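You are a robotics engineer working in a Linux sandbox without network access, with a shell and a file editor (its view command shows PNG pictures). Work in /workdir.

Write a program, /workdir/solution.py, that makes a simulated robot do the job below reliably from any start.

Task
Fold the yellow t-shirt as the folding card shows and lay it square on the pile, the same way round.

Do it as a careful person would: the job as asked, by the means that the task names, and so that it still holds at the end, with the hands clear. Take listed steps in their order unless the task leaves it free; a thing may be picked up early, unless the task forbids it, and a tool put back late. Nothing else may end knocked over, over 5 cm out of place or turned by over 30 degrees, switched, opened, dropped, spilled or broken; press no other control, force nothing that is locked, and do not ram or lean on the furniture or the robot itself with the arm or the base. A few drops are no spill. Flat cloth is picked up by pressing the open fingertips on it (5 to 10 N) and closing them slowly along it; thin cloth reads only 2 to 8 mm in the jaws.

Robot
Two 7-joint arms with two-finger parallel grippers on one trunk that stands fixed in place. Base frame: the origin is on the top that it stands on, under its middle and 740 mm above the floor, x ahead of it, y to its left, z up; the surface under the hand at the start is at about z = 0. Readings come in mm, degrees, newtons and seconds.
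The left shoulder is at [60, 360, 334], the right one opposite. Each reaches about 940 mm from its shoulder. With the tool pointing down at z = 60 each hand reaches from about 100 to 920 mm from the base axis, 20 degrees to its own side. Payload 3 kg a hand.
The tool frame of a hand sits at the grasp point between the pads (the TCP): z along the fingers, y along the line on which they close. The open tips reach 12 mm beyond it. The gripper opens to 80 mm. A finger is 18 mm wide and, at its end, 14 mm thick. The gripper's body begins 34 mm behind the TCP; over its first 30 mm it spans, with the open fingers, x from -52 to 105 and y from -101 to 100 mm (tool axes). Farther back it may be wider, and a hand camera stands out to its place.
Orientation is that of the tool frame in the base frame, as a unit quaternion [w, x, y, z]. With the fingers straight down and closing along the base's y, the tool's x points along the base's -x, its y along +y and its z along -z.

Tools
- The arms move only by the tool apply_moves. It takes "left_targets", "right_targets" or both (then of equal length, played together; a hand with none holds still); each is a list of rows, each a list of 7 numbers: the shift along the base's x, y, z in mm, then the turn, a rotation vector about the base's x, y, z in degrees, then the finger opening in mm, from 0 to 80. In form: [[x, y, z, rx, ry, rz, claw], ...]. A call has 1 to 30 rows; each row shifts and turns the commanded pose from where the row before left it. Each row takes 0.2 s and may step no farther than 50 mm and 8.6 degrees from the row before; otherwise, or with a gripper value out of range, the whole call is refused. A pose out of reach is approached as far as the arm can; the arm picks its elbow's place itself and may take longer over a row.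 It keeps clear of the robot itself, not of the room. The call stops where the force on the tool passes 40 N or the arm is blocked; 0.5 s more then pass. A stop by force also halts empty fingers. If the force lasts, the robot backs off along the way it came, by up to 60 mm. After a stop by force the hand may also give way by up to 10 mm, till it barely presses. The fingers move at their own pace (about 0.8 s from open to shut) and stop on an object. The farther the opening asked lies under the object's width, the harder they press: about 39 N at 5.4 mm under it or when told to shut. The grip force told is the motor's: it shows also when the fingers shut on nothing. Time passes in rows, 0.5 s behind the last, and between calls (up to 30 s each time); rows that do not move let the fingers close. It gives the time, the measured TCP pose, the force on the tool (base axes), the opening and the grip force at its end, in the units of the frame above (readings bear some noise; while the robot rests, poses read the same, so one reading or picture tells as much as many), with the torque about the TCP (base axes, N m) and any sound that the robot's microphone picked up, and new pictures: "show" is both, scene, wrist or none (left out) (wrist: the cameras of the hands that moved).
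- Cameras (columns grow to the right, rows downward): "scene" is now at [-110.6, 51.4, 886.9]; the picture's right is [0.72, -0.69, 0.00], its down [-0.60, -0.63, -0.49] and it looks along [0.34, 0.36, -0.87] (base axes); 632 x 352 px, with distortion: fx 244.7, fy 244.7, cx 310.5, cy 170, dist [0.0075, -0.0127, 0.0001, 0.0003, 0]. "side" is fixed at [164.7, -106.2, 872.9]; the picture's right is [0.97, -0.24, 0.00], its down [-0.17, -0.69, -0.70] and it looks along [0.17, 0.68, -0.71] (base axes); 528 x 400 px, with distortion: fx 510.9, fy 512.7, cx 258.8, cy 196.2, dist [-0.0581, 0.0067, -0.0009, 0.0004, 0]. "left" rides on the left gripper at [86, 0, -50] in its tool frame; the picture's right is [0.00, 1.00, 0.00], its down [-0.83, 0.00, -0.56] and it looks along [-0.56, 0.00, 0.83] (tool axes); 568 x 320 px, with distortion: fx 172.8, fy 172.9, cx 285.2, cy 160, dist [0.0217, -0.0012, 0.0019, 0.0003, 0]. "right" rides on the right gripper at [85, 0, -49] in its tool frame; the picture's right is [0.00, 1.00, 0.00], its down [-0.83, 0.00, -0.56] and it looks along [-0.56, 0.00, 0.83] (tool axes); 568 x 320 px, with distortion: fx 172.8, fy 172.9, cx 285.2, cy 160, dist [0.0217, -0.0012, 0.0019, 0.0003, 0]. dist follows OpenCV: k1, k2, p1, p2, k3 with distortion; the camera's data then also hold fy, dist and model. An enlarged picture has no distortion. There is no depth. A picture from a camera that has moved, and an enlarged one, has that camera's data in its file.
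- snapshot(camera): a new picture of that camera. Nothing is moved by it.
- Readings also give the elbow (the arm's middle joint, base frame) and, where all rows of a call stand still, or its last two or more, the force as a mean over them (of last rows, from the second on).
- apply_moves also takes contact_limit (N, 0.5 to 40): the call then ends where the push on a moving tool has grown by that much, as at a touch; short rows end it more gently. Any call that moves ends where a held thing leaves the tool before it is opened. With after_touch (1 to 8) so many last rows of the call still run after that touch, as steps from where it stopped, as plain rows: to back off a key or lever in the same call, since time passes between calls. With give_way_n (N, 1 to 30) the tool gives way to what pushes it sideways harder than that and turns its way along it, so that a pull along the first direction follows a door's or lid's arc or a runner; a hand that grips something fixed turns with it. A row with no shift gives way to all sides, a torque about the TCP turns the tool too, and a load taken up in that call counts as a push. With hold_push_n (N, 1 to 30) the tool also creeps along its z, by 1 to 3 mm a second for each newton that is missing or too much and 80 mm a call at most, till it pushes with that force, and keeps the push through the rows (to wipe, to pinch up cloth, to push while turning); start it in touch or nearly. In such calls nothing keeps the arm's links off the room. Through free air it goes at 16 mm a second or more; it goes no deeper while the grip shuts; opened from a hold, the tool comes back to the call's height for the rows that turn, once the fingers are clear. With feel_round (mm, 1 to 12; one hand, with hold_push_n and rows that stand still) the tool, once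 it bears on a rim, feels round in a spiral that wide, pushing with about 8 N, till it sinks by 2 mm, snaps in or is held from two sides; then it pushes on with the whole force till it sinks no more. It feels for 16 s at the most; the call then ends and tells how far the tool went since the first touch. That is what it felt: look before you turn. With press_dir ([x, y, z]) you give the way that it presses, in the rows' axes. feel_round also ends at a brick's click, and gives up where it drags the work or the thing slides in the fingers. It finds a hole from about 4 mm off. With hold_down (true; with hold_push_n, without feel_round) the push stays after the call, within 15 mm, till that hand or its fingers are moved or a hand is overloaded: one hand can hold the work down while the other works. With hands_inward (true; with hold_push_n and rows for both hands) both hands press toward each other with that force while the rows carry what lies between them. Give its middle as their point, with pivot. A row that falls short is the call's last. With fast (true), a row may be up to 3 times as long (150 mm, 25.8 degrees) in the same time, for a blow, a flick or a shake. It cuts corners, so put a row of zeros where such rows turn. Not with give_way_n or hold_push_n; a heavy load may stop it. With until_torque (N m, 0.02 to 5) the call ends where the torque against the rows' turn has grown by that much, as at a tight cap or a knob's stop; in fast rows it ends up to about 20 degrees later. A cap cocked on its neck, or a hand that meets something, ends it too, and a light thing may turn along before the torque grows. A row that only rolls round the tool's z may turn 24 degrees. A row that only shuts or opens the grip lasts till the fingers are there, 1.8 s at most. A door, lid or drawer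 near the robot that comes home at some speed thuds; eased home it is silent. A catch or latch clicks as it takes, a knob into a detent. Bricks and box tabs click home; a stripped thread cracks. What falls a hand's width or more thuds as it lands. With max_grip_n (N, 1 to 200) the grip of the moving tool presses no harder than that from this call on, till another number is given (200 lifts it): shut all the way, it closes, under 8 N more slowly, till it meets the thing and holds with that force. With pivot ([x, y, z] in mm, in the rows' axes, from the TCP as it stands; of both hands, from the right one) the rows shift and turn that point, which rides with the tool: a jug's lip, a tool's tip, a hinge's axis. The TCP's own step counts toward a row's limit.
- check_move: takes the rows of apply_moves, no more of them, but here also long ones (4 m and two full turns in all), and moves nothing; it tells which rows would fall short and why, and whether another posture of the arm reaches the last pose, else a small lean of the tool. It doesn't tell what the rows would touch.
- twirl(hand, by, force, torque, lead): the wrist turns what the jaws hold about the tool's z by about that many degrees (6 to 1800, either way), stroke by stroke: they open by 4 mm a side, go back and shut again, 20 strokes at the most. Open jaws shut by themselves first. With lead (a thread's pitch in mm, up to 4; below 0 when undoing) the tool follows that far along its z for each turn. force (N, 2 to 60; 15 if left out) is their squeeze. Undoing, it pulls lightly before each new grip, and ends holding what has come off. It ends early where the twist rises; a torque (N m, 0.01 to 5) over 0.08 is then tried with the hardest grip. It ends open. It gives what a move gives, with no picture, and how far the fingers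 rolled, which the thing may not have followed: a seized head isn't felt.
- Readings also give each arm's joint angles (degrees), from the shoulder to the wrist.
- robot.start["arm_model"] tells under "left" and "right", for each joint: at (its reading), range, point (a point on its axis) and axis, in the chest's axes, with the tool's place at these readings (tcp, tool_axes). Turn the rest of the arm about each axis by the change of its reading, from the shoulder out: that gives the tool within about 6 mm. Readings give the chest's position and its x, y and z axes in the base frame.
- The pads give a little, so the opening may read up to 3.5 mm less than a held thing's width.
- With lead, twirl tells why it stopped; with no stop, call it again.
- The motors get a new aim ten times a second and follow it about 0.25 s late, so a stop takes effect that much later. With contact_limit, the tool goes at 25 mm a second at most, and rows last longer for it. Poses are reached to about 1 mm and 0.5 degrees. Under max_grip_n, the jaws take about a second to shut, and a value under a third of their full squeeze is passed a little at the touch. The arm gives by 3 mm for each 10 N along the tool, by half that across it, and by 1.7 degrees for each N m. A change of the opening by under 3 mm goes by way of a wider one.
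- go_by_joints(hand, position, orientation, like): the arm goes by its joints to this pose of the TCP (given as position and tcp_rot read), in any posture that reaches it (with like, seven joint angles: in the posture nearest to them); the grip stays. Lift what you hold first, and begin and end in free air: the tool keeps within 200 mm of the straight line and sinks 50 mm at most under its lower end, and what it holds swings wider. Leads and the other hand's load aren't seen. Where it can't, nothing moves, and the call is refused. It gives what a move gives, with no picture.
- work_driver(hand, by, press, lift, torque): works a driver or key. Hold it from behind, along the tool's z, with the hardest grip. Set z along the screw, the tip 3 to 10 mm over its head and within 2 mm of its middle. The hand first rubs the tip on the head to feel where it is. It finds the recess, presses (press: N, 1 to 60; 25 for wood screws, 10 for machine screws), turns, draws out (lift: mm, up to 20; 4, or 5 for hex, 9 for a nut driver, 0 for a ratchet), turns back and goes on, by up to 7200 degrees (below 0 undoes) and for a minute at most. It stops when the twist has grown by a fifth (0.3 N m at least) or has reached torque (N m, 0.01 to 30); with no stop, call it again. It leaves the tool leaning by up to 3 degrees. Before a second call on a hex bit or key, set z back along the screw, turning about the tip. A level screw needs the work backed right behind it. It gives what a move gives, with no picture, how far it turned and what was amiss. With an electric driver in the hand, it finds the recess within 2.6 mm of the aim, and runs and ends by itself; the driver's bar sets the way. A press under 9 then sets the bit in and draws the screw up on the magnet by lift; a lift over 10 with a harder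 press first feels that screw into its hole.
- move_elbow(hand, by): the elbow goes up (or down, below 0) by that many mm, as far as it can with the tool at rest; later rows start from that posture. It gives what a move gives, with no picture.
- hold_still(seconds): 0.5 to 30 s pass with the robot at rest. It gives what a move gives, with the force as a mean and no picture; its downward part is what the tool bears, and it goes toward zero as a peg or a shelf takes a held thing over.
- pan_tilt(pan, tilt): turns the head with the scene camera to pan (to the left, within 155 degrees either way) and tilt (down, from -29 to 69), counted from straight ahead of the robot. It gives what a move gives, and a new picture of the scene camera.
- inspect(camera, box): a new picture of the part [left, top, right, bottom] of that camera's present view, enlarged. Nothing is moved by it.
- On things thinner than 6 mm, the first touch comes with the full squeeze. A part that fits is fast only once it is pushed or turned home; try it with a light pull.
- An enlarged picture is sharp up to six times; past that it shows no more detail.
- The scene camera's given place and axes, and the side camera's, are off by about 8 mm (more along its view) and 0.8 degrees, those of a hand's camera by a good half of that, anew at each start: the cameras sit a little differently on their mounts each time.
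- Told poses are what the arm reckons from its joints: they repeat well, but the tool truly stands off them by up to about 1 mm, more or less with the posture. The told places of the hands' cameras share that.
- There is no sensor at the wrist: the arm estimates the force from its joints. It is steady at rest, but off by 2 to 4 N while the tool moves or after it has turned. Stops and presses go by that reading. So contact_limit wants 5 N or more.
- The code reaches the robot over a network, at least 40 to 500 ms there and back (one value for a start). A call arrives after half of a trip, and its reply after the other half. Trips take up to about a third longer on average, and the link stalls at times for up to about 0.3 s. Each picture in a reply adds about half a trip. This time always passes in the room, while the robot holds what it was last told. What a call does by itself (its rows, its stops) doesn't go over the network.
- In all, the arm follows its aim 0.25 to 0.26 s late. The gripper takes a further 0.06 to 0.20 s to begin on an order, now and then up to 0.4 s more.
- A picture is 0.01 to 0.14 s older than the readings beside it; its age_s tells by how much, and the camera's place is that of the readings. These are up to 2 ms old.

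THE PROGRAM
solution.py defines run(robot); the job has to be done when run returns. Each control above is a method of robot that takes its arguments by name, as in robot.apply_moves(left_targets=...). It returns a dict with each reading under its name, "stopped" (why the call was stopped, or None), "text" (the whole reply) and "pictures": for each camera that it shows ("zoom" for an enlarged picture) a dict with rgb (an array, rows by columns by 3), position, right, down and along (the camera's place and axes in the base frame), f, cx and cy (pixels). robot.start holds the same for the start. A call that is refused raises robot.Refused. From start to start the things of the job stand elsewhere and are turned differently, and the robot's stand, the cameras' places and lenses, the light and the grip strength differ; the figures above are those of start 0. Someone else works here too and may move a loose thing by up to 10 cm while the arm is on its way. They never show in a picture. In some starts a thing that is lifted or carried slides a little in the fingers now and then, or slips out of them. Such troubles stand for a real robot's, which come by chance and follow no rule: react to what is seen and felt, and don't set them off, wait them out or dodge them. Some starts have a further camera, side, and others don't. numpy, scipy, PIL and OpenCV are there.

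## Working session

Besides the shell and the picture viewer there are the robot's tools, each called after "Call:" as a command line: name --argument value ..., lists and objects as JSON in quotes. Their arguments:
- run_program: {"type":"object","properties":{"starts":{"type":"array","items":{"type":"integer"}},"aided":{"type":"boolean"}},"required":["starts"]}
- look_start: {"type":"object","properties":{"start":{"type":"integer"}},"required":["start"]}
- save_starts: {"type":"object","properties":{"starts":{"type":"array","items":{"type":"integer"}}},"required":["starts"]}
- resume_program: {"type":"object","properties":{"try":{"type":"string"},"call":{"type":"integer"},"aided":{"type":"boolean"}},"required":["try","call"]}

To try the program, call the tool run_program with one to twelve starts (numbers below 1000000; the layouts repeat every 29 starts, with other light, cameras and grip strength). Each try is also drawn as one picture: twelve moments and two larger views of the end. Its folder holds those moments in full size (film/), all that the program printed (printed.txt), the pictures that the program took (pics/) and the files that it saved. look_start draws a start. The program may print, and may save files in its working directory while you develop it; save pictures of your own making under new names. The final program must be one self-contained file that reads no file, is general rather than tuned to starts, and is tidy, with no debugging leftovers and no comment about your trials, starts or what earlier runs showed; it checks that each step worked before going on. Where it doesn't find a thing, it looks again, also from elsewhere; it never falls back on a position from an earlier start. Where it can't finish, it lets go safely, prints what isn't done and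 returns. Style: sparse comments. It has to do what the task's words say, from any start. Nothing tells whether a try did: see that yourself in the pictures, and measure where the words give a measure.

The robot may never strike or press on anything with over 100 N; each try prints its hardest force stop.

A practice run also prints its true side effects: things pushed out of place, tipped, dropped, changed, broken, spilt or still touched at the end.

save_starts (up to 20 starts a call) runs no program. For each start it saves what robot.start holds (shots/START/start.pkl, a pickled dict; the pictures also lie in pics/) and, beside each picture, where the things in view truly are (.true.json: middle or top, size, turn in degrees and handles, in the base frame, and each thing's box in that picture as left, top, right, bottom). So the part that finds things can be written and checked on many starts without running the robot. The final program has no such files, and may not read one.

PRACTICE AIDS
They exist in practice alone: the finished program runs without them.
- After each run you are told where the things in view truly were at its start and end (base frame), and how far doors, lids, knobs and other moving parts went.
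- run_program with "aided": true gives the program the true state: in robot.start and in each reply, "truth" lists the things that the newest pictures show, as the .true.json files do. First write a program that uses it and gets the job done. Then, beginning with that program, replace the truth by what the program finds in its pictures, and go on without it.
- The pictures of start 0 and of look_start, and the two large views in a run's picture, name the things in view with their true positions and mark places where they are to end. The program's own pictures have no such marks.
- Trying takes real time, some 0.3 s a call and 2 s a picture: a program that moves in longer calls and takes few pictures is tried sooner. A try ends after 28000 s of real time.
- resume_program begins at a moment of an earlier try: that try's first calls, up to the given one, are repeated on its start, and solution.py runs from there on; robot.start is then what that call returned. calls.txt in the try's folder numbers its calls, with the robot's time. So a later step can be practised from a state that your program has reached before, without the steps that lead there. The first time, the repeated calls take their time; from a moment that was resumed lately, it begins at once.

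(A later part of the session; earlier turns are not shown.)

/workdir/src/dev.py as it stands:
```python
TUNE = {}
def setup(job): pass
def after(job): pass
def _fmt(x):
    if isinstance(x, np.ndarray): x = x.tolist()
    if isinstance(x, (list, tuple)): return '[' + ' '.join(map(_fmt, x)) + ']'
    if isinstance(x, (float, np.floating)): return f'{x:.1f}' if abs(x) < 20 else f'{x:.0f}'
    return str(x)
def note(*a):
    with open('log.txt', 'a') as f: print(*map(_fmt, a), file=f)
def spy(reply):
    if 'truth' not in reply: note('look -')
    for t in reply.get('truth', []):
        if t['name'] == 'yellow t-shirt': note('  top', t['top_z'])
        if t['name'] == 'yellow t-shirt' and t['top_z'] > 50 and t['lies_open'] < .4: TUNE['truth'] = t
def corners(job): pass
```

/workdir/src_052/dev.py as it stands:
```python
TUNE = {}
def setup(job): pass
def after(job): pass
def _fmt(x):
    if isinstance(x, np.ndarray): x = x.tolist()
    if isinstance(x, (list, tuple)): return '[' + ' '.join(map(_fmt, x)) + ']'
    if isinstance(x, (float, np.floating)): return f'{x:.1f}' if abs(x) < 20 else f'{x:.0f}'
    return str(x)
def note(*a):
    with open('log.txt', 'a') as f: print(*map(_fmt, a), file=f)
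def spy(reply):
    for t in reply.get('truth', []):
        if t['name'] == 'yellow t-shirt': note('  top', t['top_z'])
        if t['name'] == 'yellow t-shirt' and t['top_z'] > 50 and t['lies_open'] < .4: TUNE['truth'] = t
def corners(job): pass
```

Call:
run_program --starts '[421,422,428,429,419,410,423,407,415,406,413,414]' --aided true

```text
start 421: the program ran to its end; ended at 197 s after 97 calls; force stops 0; side effects: none; picture: runs/058_start421/film.png
truly, at the start (base frame, mm): yellow t-shirt middle [436.0, 0.0, 2.0], its own corners (two of the hem, then the upper outer ends) [[193.0, 150.0, 2.0], [217.0, -182.0, 2.0], [568.0, -243.0, 3.0], [533.0, 260.0, 3.0]], the middle of its top edge [639.0, 15.0, 2.0], 100% lying open; leaflet middle [689.0, -500.0, 133.0], turned -90.0 degrees; black thumb nut middle [436.0, -496.0, 70.0], turned -90.0 degrees; folding card middle [682.0, 401.0, 107.0], turned -92.0 degrees; small wire guard middle [350.0, -410.0, 77.0], turned -90.0 degrees; cracked propeller middle [350.0, -410.0, 40.0], turned -70.0 degrees; exhaust fan middle [350.0, -410.0, 37.0], turned -90.0 degrees; black thumb nut middle [264.0, -324.0, 70.0], turned -90.0 degrees; folded red t-shirt middle [386.0, 389.0, 31.0], turned -69.0 degrees; folded blue t-shirt middle [395.0, 398.0, 10.0], turned -72.0 degrees
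truly, at the end (base frame, mm): yellow t-shirt middle [375.0, 388.0, 53.0], its own corners (two of the hem, then the upper outer ends) [[438.0, 442.0, 51.0], [473.0, 391.0, 49.0], [404.0, 422.0, 63.0], [418.0, 369.0, 49.0]], the middle of its top edge [477.0, 416.0, 43.0], 27% lying open; small wire guard middle [350.0, -410.0, 77.0], turned -90.0 degrees; black thumb nut middle [436.0, -496.0, 70.0], turned -90.0 degrees; cracked propeller middle [350.0, -410.0, 40.0], turned -70.0 degrees; exhaust fan middle [350.0, -410.0, 37.0], turned -90.0 degrees; black thumb nut middle [264.0, -324.0, 70.0], turned -90.0 degrees; folded red t-shirt middle [384.0, 393.0, 31.0], turned -69.0 degrees; folded blue t-shirt middle [394.0, 398.0, 10.0], turned -72.0 degrees; folding card middle [682.0, 401.0, 107.0], turned -92.0 degrees; leaflet middle [689.0, -500.0, 133.0], turned -90.0 degrees

start 422: the program ran to its end; ended at 204 s after 102 calls; force stops 0; side effects: none; picture: runs/058_start422/film.png
truly, at the start (base frame, mm): yellow t-shirt middle [436.0, 0.0, 2.0], its own corners (two of the hem, then the upper outer ends) [[193.0, 150.0, 2.0], [217.0, -182.0, 2.0], [568.0, -243.0, 3.0], [533.0, 260.0, 3.0]], the middle of its top edge [639.0, 15.0, 2.0], 100% lying open; folding card middle [645.0, 439.0, 107.0], turned -87.0 degrees; small wire guard middle [350.0, -410.0, 77.0], turned -90.0 degrees; leaflet middle [689.0, -500.0, 133.0], turned -90.0 degrees; black thumb nut middle [436.0, -496.0, 70.0], turned -90.0 degrees; cracked propeller middle [350.0, -410.0, 40.0], turned -70.0 degrees; exhaust fan middle [350.0, -410.0, 37.0], turned -90.0 degrees
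truly, at the end (base frame, mm): yellow t-shirt middle [321.0, 377.0, 53.0], its own corners (two of the hem, then the upper outer ends) [[393.0, 418.0, 55.0], [420.0, 376.0, 50.0], [358.0, 389.0, 65.0], [364.0, 358.0, 48.0]], the middle of its top edge [424.0, 387.0, 43.0], 27% lying open; small wire guard middle [350.0, -410.0, 77.0], turned -90.0 degrees; black thumb nut middle [436.0, -496.0, 70.0], turned -90.0 degrees; cracked propeller middle [350.0, -410.0, 40.0], turned -70.0 degrees; exhaust fan middle [350.0, -410.0, 37.0], turned -90.0 degrees; black thumb nut middle [264.0, -324.0, 70.0], turned -90.0 degrees; folded red t-shirt middle [340.0, 373.0, 31.0], turned -72.0 degrees; folded blue t-shirt middle [349.0, 383.0, 10.0], turned -75.0 degrees; folding card middle [645.0, 439.0, 107.0], turned -87.0 degrees; leaflet middle [689.0, -500.0, 133.0], turned -90.0 degrees

start 428: the program ran to its end; ended at 244 s after 100 calls; force stops 0; side effects: none; picture: runs/058_start428/film.png
truly, at the start (base frame, mm): yellow t-shirt middle [436.0, 1.0, 2.0], its own corners (two of the hem, then the upper outer ends) [[193.0, 150.0, 2.0], [217.0, -182.0, 2.0], [568.0, -243.0, 3.0], [533.0, 260.0, 3.0]], the middle of its top edge [639.0, 15.0, 2.0], 100% lying open; leaflet middle [689.0, -500.0, 133.0], turned -90.0 degrees; folding card middle [652.0, 431.0, 107.0], turned -81.0 degrees; small wire guard middle [350.0, -410.0, 77.0], turned -90.0 degrees; cracked propeller middle [350.0, -410.0, 40.0], turned -70.0 degrees; exhaust fan middle [350.0, -410.0, 37.0], turned -90.0 degrees; black thumb nut middle [264.0, -324.0, 70.0], turned -90.0 degrees; folded red t-shirt middle [341.0, 397.0, 31.0], turned -67.0 degrees;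 folded blue t-shirt middle [348.0, 404.0, 10.0], turned -69.0 degrees
truly, at the end (base frame, mm): yellow t-shirt middle [323.0, 399.0, 53.0], its own corners (two of the hem, then the upper outer ends) [[388.0, 476.0, 51.0], [424.0, 402.0, 48.0], [359.0, 424.0, 64.0], [364.0, 389.0, 46.0]], the middle of its top edge [427.0, 425.0, 43.0], 28% lying open; small wire guard middle [350.0, -410.0, 77.0], turned -90.0 degrees; black thumb nut middle [436.0, -496.0, 70.0], turned -90.0 degrees; cracked propeller middle [350.0, -410.0, 40.0], turned -70.0 degrees; exhaust fan middle [350.0, -410.0, 37.0], turned -90.0 degrees; black thumb nut middle [264.0, -324.0, 70.0], turned -90.0 degrees; folded red t-shirt middle [340.0, 397.0, 31.0], turned -67.0 degrees; folded blue t-shirt middle [348.0, 404.0, 10.0], turned -69.0 degrees; folding card middle [652.0, 431.0, 107.0], turned -81.0 degrees; leaflet middle [689.0, -500.0, 133.0], turned -90.0 degrees

start 429: the program ran to its end; ended at 230 s after 98 calls; force stops 0; side effects: none; picture: runs/058_start429/film.png
truly, at the start (base frame, mm): yellow t-shirt middle [436.0, 0.0, 2.0], its own corners (two of the hem, then the upper outer ends) [[193.0, 150.0, 2.0], [217.0, -182.0, 2.0], [568.0, -243.0, 3.0], [533.0, 260.0, 3.0]], the middle of its top edge [639.0, 15.0, 2.0], 100% lying open; small wire guard middle [350.0, -410.0, 77.0], turned -90.0 degrees; spinner nut middle [350.0, -410.0, 61.0], turned -90.0 degrees; black thumb nut middle [264.0, -324.0, 70.0], turned -90.0 degrees; cracked propeller middle [350.0, -410.0, 40.0], turned -70.0 degrees; exhaust fan middle [350.0, -410.0, 37.0], turned -90.0 degrees; folding card middle [668.0, 447.0, 107.0], turned -96.0 degrees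; folded red t-shirt middle [346.0, 415.0, 31.0], turned -72.0 degrees; black thumb nut middle [436.0, -496.0, 70.0], turned -90.0 degrees; folded blue t-shirt middle [355.0, 425.0, 10.0], turned -75.0 degrees; leaflet middle [689.0, -500.0, 133.0], turned -90.0 degrees
truly, at the end (base frame, mm): yellow t-shirt middle [331.0, 413.0, 53.0], its own corners (two of the hem, then the upper outer ends) [[409.0, 481.0, 58.0], [429.0, 397.0, 48.0], [347.0, 434.0, 62.0], [376.0, 391.0, 47.0]], the middle of its top edge [436.0, 425.0, 48.0], 28% lying open; small wire guard middle [350.0, -410.0, 77.0], turned -90.0 degrees; black thumb nut middle [436.0, -496.0, 70.0], turned -90.0 degrees; spinner nut middle [350.0, -410.0, 61.0], turned -90.0 degrees; cracked propeller middle [350.0, -410.0, 40.0], turned -70.0 degrees; exhaust fan middle [350.0, -410.0, 37.0], turned -90.0 degrees; black thumb nut middle [264.0, -324.0, 70.0], turned -90.0 degrees; folded red t-shirt middle [345.0, 416.0, 31.0], turned -72.0 degrees; folded blue t-shirt middle [355.0, 425.0, 10.0], turned -75.0 degrees; folding card middle [668.0, 447.0, 107.0], turned -96.0 degrees; leaflet middle [689.0, -500.0, 133.0], turned -90.0 degrees

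start 419: the program ran to its end; ended at 233 s after 99 calls; force stops 0; side effects: none; picture: runs/058_start419/film.png
truly, at the start (base frame, mm): yellow t-shirt middle [436.0, 1.0, 2.0], its own corners (two of the hem, then the upper outer ends) [[193.0, 150.0, 2.0], [217.0, -182.0, 2.0], [568.0, -243.0, 3.0], [533.0, 260.0, 3.0]], the middle of its top edge [639.0, 15.0, 2.0], 100% lying open; small wire guard middle [350.0, -410.0, 77.0], turned -90.0 degrees; folding card middle [668.0, 419.0, 107.0], turned -96.0 degrees; black thumb nut middle [436.0, -496.0, 70.0], turned -90.0 degrees; cracked propeller middle [350.0, -410.0, 40.0], turned -70.0 degrees; exhaust fan middle [350.0, -410.0, 37.0], turned -90.0 degrees; black thumb nut middle [264.0, -324.0, 70.0], turned -90.0 degrees; leaflet middle [689.0, -500.0, 133.0], turned -90.0 degrees; folded red t-shirt middle [351.0, 371.0, 31.0], turned -88.0 degrees; folded blue t-shirt middle [361.0, 376.0, 10.0], turned -91.0 degrees
truly, at the end (base frame, mm): yellow t-shirt middle [331.0, 374.0, 53.0], its own corners (two of the hem, then the upper outer ends) [[419.0, 398.0, 52.0], [429.0, 344.0, 50.0], [357.0, 391.0, 64.0], [376.0, 340.0, 50.0]], the middle of its top edge [437.0, 367.0, 43.0], 27% lying open; small wire guard middle [350.0, -410.0, 77.0], turned -90.0 degrees; black thumb nut middle [436.0, -496.0, 70.0], turned -90.0 degrees; cracked propeller middle [350.0, -410.0, 40.0], turned -70.0 degrees; exhaust fan middle [350.0, -410.0, 37.0], turned -90.0 degrees; black thumb nut middle [264.0, -324.0, 70.0], turned -90.0 degrees; folded red t-shirt middle [351.0, 371.0, 31.0], turned -88.0 degrees; folded blue t-shirt middle [361.0, 376.0, 10.0], turned -91.0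 degrees; folding card middle [668.0, 419.0, 107.0], turned -96.0 degrees; leaflet middle [689.0, -500.0, 133.0], turned -90.0 degrees

start 410: the program ran to its end; ended at 216 s after 105 calls; force stops 0; side effects: none; picture: runs/058_start410/film.png
truly, at the start (base frame, mm): yellow t-shirt middle [436.0, 100.0, 2.0], its own corners (two of the hem, then the upper outer ends) [[193.0, 250.0, 2.0], [217.0, -82.0, 2.0], [568.0, -143.0, 3.0], [533.0, 360.0, 3.0]], the middle of its top edge [639.0, 115.0, 2.0], 100% lying open; folding card middle [662.0, 548.0, 107.0], turned -88.0 degrees; leaflet middle [689.0, -400.0, 133.0], turned -90.0 degrees; black thumb nut middle [436.0, -396.0, 70.0], turned -90.0 degrees; small wire guard middle [350.0, -310.0, 77.0], turned -90.0 degrees; spinner nut middle [350.0, -310.0, 61.0], turned -90.0 degrees; folded red t-shirt middle [292.0, 453.0, 31.0], turned -64.0 degrees; cracked propeller middle [350.0, -310.0, 40.0], turned -70.0 degrees; folded blue t-shirt middle [299.0, 459.0, 10.0], turned -67.0 degrees; exhaust fan middle [350.0, -310.0, 37.0], turned -90.0 degrees
truly, at the end (base frame, mm): yellow t-shirt middle [271.0, 448.0, 54.0], its own corners (two of the hem, then the upper outer ends) [[339.0, 515.0, 60.0], [368.0, 465.0, 49.0], [286.0, 480.0, 63.0], [304.0, 441.0, 46.0]], the middle of its top edge [373.0, 479.0, 46.0], 26% lying open; black thumb nut middle [436.0, -396.0, 70.0], turned -90.0 degrees; small wire guard middle [350.0, -310.0, 77.0], turned -90.0 degrees; spinner nut middle [350.0, -310.0, 61.0], turned -90.0 degrees; folded red t-shirt middle [292.0, 453.0, 31.0], turned -64.0 degrees; cracked propeller middle [350.0, -310.0, 40.0], turned -70.0 degrees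; exhaust fan middle [350.0, -310.0, 37.0], turned -90.0 degrees; folded blue t-shirt middle [299.0, 459.0, 10.0], turned -67.0 degrees; black thumb nut middle [264.0, -224.0, 70.0], turned -90.0 degrees; scrap tray middle [472.0, -550.0, 13.0], turned -90.0 degrees; new propeller middle [270.0, -535.0, 13.0], turned -93.0 degrees; leaflet middle [689.0, -400.0, 133.0], turned -90.0 degrees

start 423: the program ran to its end; ended at 213 s after 105 calls; force stops 0; side effects: none; picture: runs/058_start423/film.png
truly, at the start (base frame, mm): yellow t-shirt middle [436.0, -99.0, 2.0], its own corners (two of the hem, then the upper outer ends) [[193.0, 50.0, 2.0], [217.0, -282.0, 2.0], [568.0, -343.0, 3.0], [533.0, 160.0, 3.0]], the middle of its top edge [639.0, -85.0, 2.0], 100% lying open; small wire guard middle [350.0, -510.0, 77.0], turned -90.0 degrees; spinner nut middle [350.0, -510.0, 61.0], turned -90.0 degrees; black thumb nut middle [264.0, -424.0, 70.0], turned -90.0 degrees; cracked propeller middle [350.0, -510.0, 40.0], turned -70.0 degrees; exhaust fan middle [350.0, -510.0, 37.0], turned -90.0 degrees; black thumb nut middle [436.0, -596.0, 70.0], turned -90.0 degrees; folding card middle [627.0, 349.0, 107.0], turned -85.0 degrees; leaflet middle [689.0, -600.0, 133.0], turned -90.0 degrees
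truly, at the end (base frame, mm): yellow t-shirt middle [255.0, 208.0, 55.0], its own corners (two of the hem, then the upper outer ends) [[352.0, 239.0, 49.0], [343.0, 169.0, 55.0], [300.0, 214.0, 46.0], [280.0, 200.0, 69.0]], the middle of its top edge [356.0, 206.0, 43.0], 26% lying open; small wire guard middle [350.0, -510.0, 77.0], turned -90.0 degrees; spinner nut middle [350.0, -510.0, 61.0], turned -90.0 degrees; black thumb nut middle [264.0, -424.0, 70.0], turned -90.0 degrees; black thumb nut middle [436.0, -596.0, 70.0], turned -90.0 degrees; folded red t-shirt middle [270.0, 189.0, 31.0], turned -90.0 degrees; cracked propeller middle [350.0, -510.0, 40.0], turned -70.0 degrees; exhaust fan middle [350.0, -510.0, 37.0], turned -90.0 degrees; folded blue t-shirt middle [280.0, 192.0, 10.0], turned -93.0 degrees

start 407: the program ran to its end; ended at 227 s after 108 calls; force stops 1, the hardest at 40 N; side effects: none; picture: runs/058_start407/film.png
truly, at the start (base frame, mm): yellow t-shirt middle [436.0, 300.0, 2.0], its own corners (two of the hem, then the upper outer ends) [[193.0, 450.0, 2.0], [217.0, 118.0, 2.0], [568.0, 57.0, 3.0], [533.0, 560.0, 3.0]], the middle of its top edge [639.0, 315.0, 2.0], 100% lying open; folded red t-shirt middle [249.0, 595.0, 31.0], turned -64.0 degrees; small wire guard middle [350.0, -110.0, 77.0], turned -90.0 degrees; folded blue t-shirt middle [256.0, 600.0, 10.0], turned -67.0 degrees; leaflet middle [689.0, -200.0, 133.0], turned -90.0 degrees; black thumb nut middle [436.0, -196.0, 70.0], turned -90.0 degrees; exhaust fan middle [350.0, -110.0, 37.0], turned -90.0 degrees; folding card middle [657.0, 754.0, 107.0], turned -91.0 degrees
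truly, at the end (base frame, mm): yellow t-shirt middle [243.0, 592.0, 53.0], its own corners (two of the hem, then the upper outer ends) [[305.0, 677.0, 53.0], [351.0, 593.0, 53.0], [262.0, 618.0, 64.0], [286.0, 581.0, 49.0]], the middle of its top edge [332.0, 638.0, 49.0], 28% lying open; folded red t-shirt middle [249.0, 595.0, 31.0], turned -64.0 degrees; folded blue t-shirt middle [256.0, 600.0, 10.0], turned -67.0 degrees; black thumb nut middle [436.0, -196.0, 70.0], turned -90.0 degrees; scrap tray middle [472.0, -350.0, 13.0], turned -90.0 degrees; new propeller middle [270.0, -335.0, 13.0], turned -93.0 degrees

start 415: the program ran to its end; ended at 261 s after 110 calls; force stops 0; side effects: none; picture: runs/058_start415/film.png
truly, at the start (base frame, mm): yellow t-shirt middle [436.0, 301.0, 2.0], its own corners (two of the hem, then the upper outer ends) [[193.0, 450.0, 2.0], [217.0, 118.0, 2.0], [568.0, 57.0, 3.0], [533.0, 560.0, 3.0]], the middle of its top edge [638.0, 315.0, 2.0], 100% lying open; leaflet middle [689.0, -200.0, 133.0], turned -90.0 degrees; folded red t-shirt middle [209.0, 610.0, 31.0], turned -78.0 degrees; folded blue t-shirt middle [219.0, 623.0, 10.0], turned -81.0 degrees; small wire guard middle [350.0, -110.0, 77.0], turned -90.0 degrees; folding card middle [665.0, 731.0, 107.0], turned -99.0 degrees; spinner nut middle [350.0, -110.0, 61.0], turned -90.0 degrees; cracked propeller middle [350.0, -110.0, 40.0], turned -70.0 degrees; exhaust fan middle [350.0, -110.0, 37.0], turned -90.0 degrees; black thumb nut middle [264.0, -24.0, 70.0], turned -90.0 degrees
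truly, at the end (base frame, mm): yellow t-shirt middle [204.0, 603.0, 54.0], its own corners (two of the hem, then the upper outer ends) [[287.0, 683.0, 54.0], [305.0, 597.0, 51.0], [191.0, 615.0, 58.0], [220.0, 603.0, 47.0]], the middle of its top edge [298.0, 622.0, 47.0], 29% lying open; folded red t-shirt middle [209.0, 611.0, 31.0], turned -78.0 degrees; folded blue t-shirt middle [219.0, 623.0, 10.0], turned -81.0 degrees; black thumb nut middle [436.0, -196.0, 70.0], turned -90.0 degrees; scrap tray middle [472.0, -350.0, 13.0], turned -90.0 degrees; new propeller middle [270.0, -335.0, 13.0], turned -93.0 degrees

start 406: the program ran to its end; ended at 196 s after 88 calls; force stops 0; side effects: none; picture: runs/058_start406/film.png
truly, at the start (base frame, mm): yellow t-shirt middle [436.0, 451.0, 2.0], its own corners (two of the hem, then the upper outer ends) [[193.0, 600.0, 2.0], [217.0, 268.0, 2.0], [568.0, 207.0, 3.0], [533.0, 710.0, 3.0]], the middle of its top edge [638.0, 465.0, 2.0], 100% lying open; leaflet middle [689.0, -50.0, 133.0], turned -90.0 degrees; black thumb nut middle [436.0, -46.0, 70.0], turned -90.0 degrees; small wire guard middle [350.0, 40.0, 77.0], turned -90.0 degrees; cracked propeller middle [350.0, 40.0, 40.0], turned -70.0 degrees; exhaust fan middle [350.0, 40.0, 37.0], turned -90.0 degrees; scrap tray middle [472.0, -200.0, 13.0], turned -90.0 degrees; folded red t-shirt middle [275.0, 783.0, 31.0], turned -83.0 degrees
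truly, at the end (base frame, mm): yellow t-shirt middle [277.0, 370.0, 14.0], its own corners (two of the hem, then the upper outer ends) [[157.0, 353.0, 12.0], [167.0, 395.0, 9.0], [274.0, 367.0, 34.0], [279.0, 376.0, 7.0]], the middle of its top edge [227.0, 386.0, 31.0], 25% lying open; black thumb nut middle [264.0, 126.0, 70.0], turned -90.0 degrees; small wire guard middle [350.0, 40.0, 77.0], turned -90.0 degrees; spinner nut middle [350.0, 40.0, 61.0], turned -90.0 degrees; cracked propeller middle [350.0, 40.0, 40.0], turned -70.0 degrees; exhaust fan middle [350.0, 40.0, 37.0], turned -90.0 degrees; folded red t-shirt middle [275.0, 783.0, 31.0], turned -83.0 degrees; folded blue t-shirt middle [287.0, 792.0, 10.0], turned -85.0 degrees; black thumb nut middle [436.0, -46.0, 70.0], turned -90.0 degrees
Not done: turn it over; lay it square on the pile (a pose is out of reach)

start 413: the program ran to its end; ended at 104 s after 45 calls; force stops 1, the hardest at 40 N; side effects: none; picture: runs/058_start413/film.png
truly, at the start (base frame, mm): yellow t-shirt middle [402.0, 426.0, 2.0], its own corners (two of the hem, then the upper outer ends) [[161.0, 578.0, 2.0], [181.0, 246.0, 2.0], [532.0, 181.0, 3.0], [501.0, 684.0, 3.0]], the middle of its top edge [604.0, 438.0, 2.0], 100% lying open; leaflet middle [639.0, -50.0, 133.0], turned -90.0 degrees; black thumb nut middle [386.0, -46.0, 70.0], turned -90.0 degrees; small wire guard middle [300.0, 40.0, 77.0], turned -90.0 degrees; cracked propeller middle [300.0, 40.0, 40.0], turned -70.0 degrees; exhaust fan middle [300.0, 40.0, 37.0], turned -90.0 degrees; scrap tray middle [422.0, -200.0, 13.0], turned -90.0 degrees; black thumb nut middle [214.0, 126.0, 70.0], turned -90.0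 degrees; folded red t-shirt middle [273.0, 839.0, 31.0], turned -56.0 degrees; folded blue t-shirt middle [278.0, 844.0, 10.0], turned -59.0 degrees
truly, at the end (base frame, mm): yellow t-shirt middle [366.0, 436.0, 8.0], its own corners (two of the hem, then the upper outer ends) [[377.0, 209.0, 14.0], [311.0, 216.0, 13.0], [371.0, 558.0, 9.0], [382.0, 528.0, 49.0]], the middle of its top edge [386.0, 635.0, 2.0], 54% lying open; black thumb nut middle [214.0, 126.0, 70.0], turned -90.0 degrees
Not done: fold the hem up; turn it over; lay it square on the pile (stopped in row 4 (left hand): the force on the tool passed its limit at 40 N (the readings are from after the stop); the commanded pose is now the measured one)

start 414: the program ran to its end; ended at 76 s after 34 calls; force stops 0; side effects: none; picture: runs/058_start414/film.png
truly, at the start (base frame, mm): yellow t-shirt middle [436.0, 0.0, 2.0], its own corners (two of the hem, then the upper outer ends) [[193.0, 150.0, 2.0], [217.0, -182.0, 2.0], [568.0, -243.0, 3.0], [533.0, 260.0, 3.0]], the middle of its top edge [639.0, 15.0, 2.0], 100% lying open; folded red t-shirt middle [422.0, 392.0, 31.0], turned -78.0 degrees; small wire guard middle [350.0, -410.0, 77.0], turned -90.0 degrees; spinner nut middle [350.0, -410.0, 61.0], turned -90.0 degrees; black thumb nut middle [264.0, -324.0, 70.0], turned -90.0 degrees; folding card middle [684.0, 407.0, 107.0], turned -92.0 degrees; folded blue t-shirt middle [432.0, 404.0, 10.0], turned -81.0 degrees; cracked propeller middle [350.0, -410.0, 40.0], turned -70.0 degrees; exhaust fan middle [350.0, -410.0, 37.0], turned -90.0 degrees; black thumb nut middle [436.0, -496.0, 70.0], turned -90.0 degrees; leaflet middle [689.0,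 -500.0, 133.0], turned -90.0 degrees
truly, at the end (base frame, mm): yellow t-shirt middle [461.0, -12.0, 5.0], its own corners (two of the hem, then the upper outer ends) [[232.0, -143.0, 2.0], [234.0, 44.0, 8.0], [581.0, 2.0, 15.0], [549.0, -205.0, 1.0]], the middle of its top edge [658.0, 14.0, 2.0], 79% lying open; black thumb nut middle [264.0, -324.0, 70.0], turned -90.0 degrees; small wire guard middle [350.0, -410.0, 77.0], turned -90.0 degrees; spinner nut middle [350.0, -410.0, 61.0], turned -90.0 degrees; cracked propeller middle [350.0, -410.0, 40.0], turned -70.0 degrees; exhaust fan middle [350.0, -410.0, 37.0], turned -90.0 degrees; black thumb nut middle [436.0, -496.0, 70.0], turned -90.0 degrees; leaflet middle [689.0, -500.0, 133.0], turned -90.0 degrees
Not done: fold the other side in; fold the hem up; turn it over; lay it square on the pile (the right arm finds no way)
```

```bash
cd /workdir; ls; wc -l src/*; cat mk.sh; cat r1.py; cat v1.py; cat l3.sh
```

```text
b1.py
dv.py
e1.py
e10.py
e11.py
e12.py
e13.py
e14.py
e15.py
e16.py
e17.py
e18.py
e19.py
e2.py
e3.py
e4.py
e5.py
e6.py
e7.py
e8.py
e9.py
ed.py
h1.py
h2.py
ids.py
k1.py
k2.py
kin.py
l2.sh
l3.sh
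lay.py
lg.sh
lib0.py
lib1.py
lib2.py
lib3.py
lib4.py
lib5.py
lid.py
lv.sh
m2.py
m3.py
m4.py
m5.py
m6.py
m7.py
m8.py
mk.sh
mkids.py
mock.py
o1.py
o2.py
o3.py
o4.py
off.py
p1.py
pics
pv.py
r1.py
rb.py
rs.py
runs
sh.py
shots
solution.py
src
src_037
src_044
src_052
st.py
start0
summ.py
t1.py
t2.py
t3.py
t4.py
v1.py
va.py
ve.py
vs.py
vv.py
vz.py
x1.py
x2.py
  171 src/a_geom.py
  157 src/b_plan.py
  145 src/c_arms.py
  129 src/d_see.py
   16 src/dev.py
  241 src/e_job.py
  859 total
cat src/a_geom.py src/b_plan.py src/c_arms.py src/d_see.py src/e_job.py src/dev.py $@ > solution.py
def resume(robot, error, pile):
    job = Job(robot); job.error = np.array(error, float); job.arms.gap = {h: min(80, robot.start[h + "_finger_gap"]) for h in HANDS}
    job.pile = Frame(pile, 0); job.size = np.array([212., 174]); job.arms.widest = max(375, pile[1] + 60); return job
def corners(job):
    if 'truth' in TUNE: note('corners', [np.round(job.pile.local(np.array(c[:2]))) for c in TUNE['truth']['corners']], 'elbow', TUNE['elbow'])
def after(job): corners(job)
V = [dict(), dict(aside=3, inset=24)]
def setup(job):
    k = int(job.robot.start['left_position'][0] * 10) % len(V); TUNE.update(V[k], look=1); note('tune', k)
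for d in $(ls -d runs/$1_start* | sort -V); do echo "== ${d#*start} $(grep -v "${2:-TROUBLE}" $d/log.txt | sed 's/(the readings.*one//; s/the force on the tool passed its limit//' | cut -c1-${3:-200} | tr '\n' '|' | tr -s ' ' | sed 's/\.0\b//g; s/| /|/g')"; done
```

```bash
cd /workdir; cat src/a_geom.py src/b_plan.py
```

```text
"""Fold the yellow t-shirt as on the card and lay it on the pile. Units: mm, degrees, newtons."""
from contextlib import suppress

import cv2
import numpy as np
from scipy.ndimage import gaussian_filter, map_coordinates
from scipy.optimize import least_squares
from scipy.spatial.transform import Rotation

LEFT, RIGHT = HANDS = ('left', 'right')
SIDE = {LEFT: 1, RIGHT: -1}
SHOULDER = {h: np.array([60.0, 360.0 * SIDE[h], 334.0]) for h in HANDS}
GIVE = .3  # mm that an arm gives for each newton along the tool


class Trouble(Exception):
    """A step did not work."""


class Stopped(Trouble):
    """The robot ended a move early."""


class NoHold(Trouble):
    """The fingers missed the cloth or lost it."""


# ---------------------------------------------------------------- geometry

def heading(angle):
    return np.array([np.cos(np.radians(angle)), np.sin(np.radians(angle))])


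def bearing(v):
    return np.degrees(np.arctan2(v[1], v[0]))


def unit(v):
    return v / np.linalg.norm(v)


def nearest(angle, near, period):
    return angle + period * np.round((near - angle) / period)


def turn(vector):
    return Rotation.from_rotvec(vector, degrees=True).as_matrix()


class Frame:
    """Axes on the table: u from the hem to the collar, v to its left (side 1) or right (side -1)."""

    def __init__(self, origin, angle, side=1):
        self.origin, self.angle, self.side = np.array(origin, float), angle, side
        self.u, self.v = heading(angle), side * heading(angle + 90)

    def at(self, u, v):
        return self.origin + u * self.u + v * self.v

    def local(self, points):
        return (points - self.origin) @ self.u, (points - self.origin) @ self.v

    def moved(self, u, v, by=0.0):
        return Frame(self.at(u, v), self.angle + by, self.side)


def pose(xy, z, yaw, lean=(0, 0)):
    """Tool pose with the fingers down; they point towards `lean` by as many degrees as it is long."""
    return np.array([xy[0], xy[1], z], float), turn([lean[1], -lean[0], 0]) @ turn([0, 0, yaw]) @ np.diag([-1.0, 1, -1])


def yaw_of(axes):
    return bearing(axes[:, 1]) - 90


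def eased(hand, xy, z, yaw, lean=(0, 0), about=None):
    """The same, leaning just enough to keep the wrist within reach and clear of both shoulders.

    A pinch that closes along `about` leans as little as it can, and only so that both fingers stay level."""
    out, other = unit(xy - SHOULDER[hand][:2]), SHOULDER[hand] * [1, -1, 1]
    way = out if about is None else heading(nearest(bearing(about) + 90, bearing(out), 180))
    if about is None and np.linalg.norm(xy - SHOULDER[hand][:2]) < 470 and way[1] * SIDE[hand] < -.3:
        way = unit(np.array([way[0], -.3 * SIDE[hand]]))
    lean = np.array(lean, float)
    for _ in range(25):
        place, axes = pose(xy, z, yaw, lean)
        reach = place - 207 * axes[:, 2] - SHOULDER[hand]
        wrist = np.linalg.norm(reach + 88 * unit(np.cross(np.cross([0, 0, 1], reach), axes[:, 2])))
        if not (250 if about is None else 208) <= wrist <= 708:
            lean += 2 * way * np.sign(wrist - 470)
        elif about is None and np.linalg.norm(reach + SHOULDER[hand] - other) < 255:
            lean += 2 * unit(other[:2] - xy)
        else:
            break
    return place, axes


def drawn_in(hand, goal):
    """For a pose of the stretched arm, a nearer and higher one from which it can swing without sweeping wide."""
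    out = goal[0][:2] - SHOULDER[hand][:2]
    if np.linalg.norm(out) > 690:
        return eased(hand, SHOULDER[hand][:2] + 610 * unit(out), max(goal[0][2], 330), yaw_of(goal[1]))
    return None


def steps(start, legs, length, angle=8.0):
    """Cuts the legs ({hand: pose}) into rows that the hands play together."""
    rows, now = {h: [] for h in start}, dict(start)
    for leg in legs:
        moves = {h: np.r_[leg[h][0] - now[h][0],
                          Rotation.from_matrix(leg[h][1] @ now[h][1].T).as_rotvec(degrees=True)] for h in rows}
        n = max(int(np.ceil(max(np.linalg.norm(m[:3]) / length, np.linalg.norm(m[3:]) / angle, 1))) for m in moves.values())
        for h in rows:
            rows[h] += [moves[h] / n] * n
        now = leg
    return rows


# ---------------------------------------------------------------- arm model

LINKS = np.array([[0, 0, 0], [0, 0, 0], [0, 0, 316], [82.5, 0, 0], [-82.5, 0, 384], [0, 0, 0], [-88, 0, 107]])
LOWEST, HIGHEST = np.array([[-164, -99, -164, 6, -164, -33, -209], [164, 99, 164, 176, 164, 179, 119]])


def chain(hand, joints):
    """Tool place, tool axes, joint places and joint axes."""
    place, axes, points, hinges = SHOULDER[hand], np.eye(3), [], []
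    for i, angle in enumerate(np.radians(joints)):
        place = place + axes @ LINKS[i]
        sign = 1 if i % 2 else -SIDE[hand]
        c, s = np.cos(angle), sign * np.sin(angle)
        points.append(place)
        hinges.append(axes[:, 1] if i % 2 else sign * axes[:, 2])
        axes = axes @ ([[c, 0, s], [0, 1, 0], [-s, 0, c]] if i % 2 else [[c, -s, 0], [s, c, 0], [0, 0, 1]])
    return place + 100 * axes[:, 2], axes, np.array(points), np.array(hinges)


def follow(hand, joints, goal, rounds=2, free=np.ones(7)):
    """The least change of the joints that reaches the goal, which is how the arm itself moves."""
    for _ in range(rounds):
        place, axes, points, hinges = chain(hand, joints)
        error = np.r_[(goal[0] - place) / 300, Rotation.from_matrix(goal[1] @ axes.T).as_rotvec()]
        jacobian = np.vstack([np.cross(hinges, place - points).T / 300, hinges.T]) * free
        change = jacobian.T @ np.linalg.solve(jacobian @ jacobian.T + 1e-3 * np.eye(6), error)
        joints = joints + np.degrees(change) / max(1, 2 * np.abs(change).max())
    return joints


def posture(hand, goal, swing=0.0):
    """Joints for a pose, with the third joint at `swing`."""
    azimuth = bearing(goal[0] - SHOULDER[hand])
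    roll = nearest((yaw_of(goal[1]) - azimuth) * SIDE[hand], -45, 360)
    guess = np.array([-azimuth * SIDE[hand] - swing, 0, swing, 120, 0, 60, roll])
    return follow(hand, guess, goal, 14, np.array([1, 1, 0, 1, 1, 1, 1]))


def best_swing(hand, legs, widest):
    """Cost and swing that best keep the elbow off the trunk and inside `widest`, and the joints off their ends."""
    place, axes = legs[-1][hand]
    legs = [{hand: leg[hand]} for leg in legs] + [{hand: eased(hand, place[:2], max(place[2], 200), yaw_of(axes))}] * (len(legs) > 1)

    def cost(swing):
        goal, track = legs[0][hand], [posture(hand, legs[0][hand], swing)]
        for row in steps(legs[0], legs[1:], 45, 20)[hand]:
            goal = goal[0] + row[:3], turn(row[3:]) @ goal[1]
            track.append(follow(hand, track[-1], goal))
        track, elbows = np.array(track), np.array([chain(hand, joints)[2][3] for joints in track])
        faults = (elbows[:, 1] - widest, 200 - np.linalg.norm(elbows[:, :2] - [-100, 0], axis=1),
                  12 * (3 - np.minimum(track - LOWEST, HIGHEST - track)), 2 * np.minimum(np.abs(track[:, 2]) - 45, 4 * (track[:, 3] - 160)))
        return max(0, *map(np.max, faults)) + abs(swing) / 5 + np.ptp(track[:, 4]) / 10
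    return min((cost(swing), swing) for swing in range(-60, 61, 15))


# ---------------------------------------------------------------- plans

class Pinch:
    """A place to pinch: `edge` lies on the rim of the cloth and `out` points away from the cloth there.

    The hand leans so that the outer finger gets under the rim while the inner one stands on the cloth."""

    def __init__(self, hand, edge, out, yaw, depth=34, spare=4, height=16, lean=3, push=8):
        self.hand, self.edge, self.out, self.depth, self.height, self.push = hand, edge, out, depth, height, push
        self.gap, self.lean, self.yaw = depth + spare, -lean * out, nearest(bearing(out) - 90, yaw, 180)

    @property
    def spot(self):
        return self.edge - self.depth * self.out

    def between(self, inward=0.0):
        return self.spot + self.out * self.gap / 2 * (1 - inward)

    def above(self, z, aside):
        return eased(self.hand, self.between() + [0, aside * SIDE[self.hand]], z, self.yaw, self.lean)

    def down(self, inward=0.0):
        return eased(self.hand, self.between(inward), self.height, self.yaw, self.lean, about=self.out)


def approach(pinches):
    legs = [{p.hand: p.above(z, aside) for p in pinches} for z, aside in ((200, 40 * (len(pinches) - 1)), (65, 0))]
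    return legs + [{p.hand: p.down(inward) for p in pinches} for inward in (0, 1)]


def flip_legs(shirt, lane, hem, sleeve):
    """Lifts one side of the shirt, lays the shirt down on its other face along `lane` and tucks that side back in."""
    (u0, u1), (v0, v1) = shirt.local(np.array([hem.spot, sleeve.spot]))
    span, rise = np.hypot(u1 - u0, v1 - v0) - 1, v1 - v0
    short = 214 - v1

    def leg(frame, places, lean=0):
        return {p.hand: eased(p.hand, frame.at(u, v), z, p.yaw + frame.angle - shirt.angle, lean * frame.v)
                for p, (u, v, z) in zip((hem, sleeve), places)}

    def hanging(share, v, z, lean, tilt):
        frame = Frame(shirt.at(200, 0) * (1 - share) + lane.at(200, 0) * share,
                      shirt.angle + share * (lane.angle - shirt.angle), shirt.side).moved(-200, 0)
        drop = rise * (1 - tilt)
        return leg(frame, [(u1 - np.sqrt(span ** 2 - drop ** 2), v, z - drop), (u1, v, z)], lean)

    def tucking(va, za, vb, zb):
        length = min(u1 - u0, np.sqrt(span ** 2 - (va - vb) ** 2 - (za - zb) ** 2))
        return leg(lane.moved(u1, -105, 5 * lane.side), [(u0 - u1, va, za), (u0 - u1 + length, vb, zb)])

    return [hanging(.1, 160, 115, 0, .35), hanging(.45, 135, 260, 10, .7), hanging(.85, 195, 375, 25, .7),
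            hanging(1, 270, 425, 30, .55), hanging(1, 220, 410, 30, .4), hanging(1, 80, 335 - short, 23, .4),
            hanging(1, -105, 175 - short, 11, .4), tucking(0, 57, 0, 165 - short),
            tucking(35, 50, 60 - short / 2, 105 - short / 2), tucking(73, 26, 121 - short, 32)]


def fold_legs(pinches, goals, heights, leans):
    """Carries each pinch in a low arch to its goal, with the fingers trailing."""
    legs = []
    for s in (.1, .25, .4, .5, .6, .75, .88, 1):
        legs.append({})
        for p, goal, height, lean in zip(pinches, goals, heights, leans):
            way = goal - p.spot
            z = 18 + (height - 18) * s + .7 * np.linalg.norm(way) * min(s, 1 - s)
            legs[-1][p.hand] = eased(p.hand, p.spot + s * way, z, p.yaw, -unit(way) * lean * np.clip((s - .15) / .6, 0, 1))
    return legs


def arch_legs(pinches, ways, arch):
    """Carries two pinches side by side through stations of (distance along their ways, height, trailing lean)."""
    legs = []
    for i, (far, z, lean) in enumerate(arch):
        legs.append({})
        for p, way in zip(pinches, ways):
            apart = SIDE[p.hand] * heading(nearest(bearing(way) + 90, 90, 180)) * min(7, 3 * i + 1)
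            legs[-1][p.hand] = eased(p.hand, p.spot + far * way, z, p.yaw, -lean * unit(way) - apart)
    return legs


def hem_legs(pinches, goals, back, slack):
    """Draws the shirt `back` along the table by its hem, and carries the hem over to the goals."""
    far = np.mean([np.linalg.norm(goal - p.spot) for p, goal in zip(pinches, goals)])
    room = np.interp(back, [70, 100], [1, .3])
    rising = [(back, 40, 0), ((back - slack) / 2, 65, 0), (16 - slack, 110, 0), (70 - slack, 122, 2)] if back else [(12, 55, 0), (70, 115, 2)]
    arch = [(.47 * far, .5 * far, 5), (far - 100, 125, 9), (far - 50, 88, 13), (far, 50, 15), (far + 30 + 15 * room, 45, 15)]
    return arch_legs(pinches, [(goal - p.spot) / far for p, goal in zip(pinches, goals)],
                     [(along - back, z, lean * room) for along, z, lean in rising + arch])


def turning_legs(pinches, way, hanging):
    """Lifts the open end till the packet stands on its fold, and lays it down on its other face."""
    far = hanging + 45
    return arch_legs(pinches, [way] * 2, [(0, 60, 0), (0, 130, 0), (5, hanging + 20, 0), (55, hanging + 5, 3), (.55 * far, .8 * hanging, 8),
                                          (far - 50, 85, 12), (far, 50, 15), (far + 72, 45, 15)])


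def sliding_legs(start, goal, by, yaw, floor):
    pressed = [pose(start + share * (goal - start), floor + 24, yaw + share * by) for share in np.linspace(0, 1, 7)]
    return [{LEFT: station} for station in [eased(LEFT, start, 200, yaw), pose(start, floor + 70, yaw)] + pressed]


def flipping_lane(shirt):
    """Where the shirt is turned over: about where it lies, but within the reach of both arms."""
    x, y = shirt.at(230, 0)
    if y > 370:
        return Frame([x - 18, y + 10], 87, shirt.side).moved(-225, 0)
    if shirt.side > 0:
        return Frame([x + 32, y + 5], 3, shirt.side).moved(-225, 0)
    levels = [0, 100, 200, 300]
    middle = [x + np.interp(y, levels, [28, 46, 40, 46]), y + np.interp(y, levels, [10, -10, -25, -45])]
    return Frame(middle, 2, shirt.side).moved(-225, 0)


def folding_place(home):
    """A place for the hem, near the shirt's first one, at which both hands still get down beside their bases."""
    y = min(home[1] - 15, max(home[1] - 75, 122), 372)
    return Frame([46 + np.sqrt(max(286 ** 2 - (abs(y) - 285) ** 2, 200 ** 2)), y], 0)


def beyond_reach(xy):
    """How much nearer along x a place must be for the upright right hand."""
    return xy[0] - SHOULDER[RIGHT][0] - np.sqrt(max(798 ** 2 - (xy[1] - SHOULDER[RIGHT][1]) ** 2, 0))


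def pulling_way(pile):
    """The direction in which the bundle is drawn on to the pile: from the front right, but clear of the left arm's base."""
    for angle in np.arange(np.clip(pile.angle + 140, 0, np.interp(pile.origin[0], [270, 420], [132, 112])), 90, -2):
        if np.linalg.norm(pile.origin + 85 * heading(angle) - SHOULDER[LEFT][:2]) > 225 or pile.origin[1] > SHOULDER[LEFT][1]:
            return heading(angle)
    return heading(90)


def rim_along(frame, size, way):
    """Distance from the middle of a box to its rim in that direction."""
    return np.min(size / 2 / np.maximum(np.abs([way @ frame.u, way @ frame.v]), 1e-6))


def leading_pinch(bundle, size, angle):
    """Pinch through all layers at the rim that leads, `angle` from the collar's direction."""
    angle -= 8
    way = heading(bundle.angle + angle)
    corner = np.clip((angle - 112) / 25, 0, 1)
    out = heading(bundle.angle + 90 + corner * (angle - 90))
    depth = 48 + 2 * corner
    spot = bundle.origin + way * (rim_along(bundle, size, way) - depth / (way @ out))
    return Pinch(LEFT, spot + depth * out, out, bundle.angle, depth, spare=8, height=22, lean=9, push=12)


def drawing_legs(bundle, pile, size, pinch, way):
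    """Draws the bundle over the edge of the pile, with its leading part lifted."""
    goal = pile.at(*bundle.local(pinch.spot))
    goal, yaw = goal + 14 * pile.v + (4 + 14 * way @ pile.u) * pile.u, pinch.yaw + nearest(pile.angle - bundle.angle, 0, 360)
    rim = pile.origin - way * rim_along(pile, size, way)
    stations = [(pinch.spot + 10 * way, 70), (rim + 10 * way, 130), (goal - 115 * way, 145), (goal - 40 * way, 110), (goal, 72)]
    return [{LEFT: eased(LEFT, xy, z, yaw if i else pinch.yaw)} for i, (xy, z) in enumerate(stations)]
```

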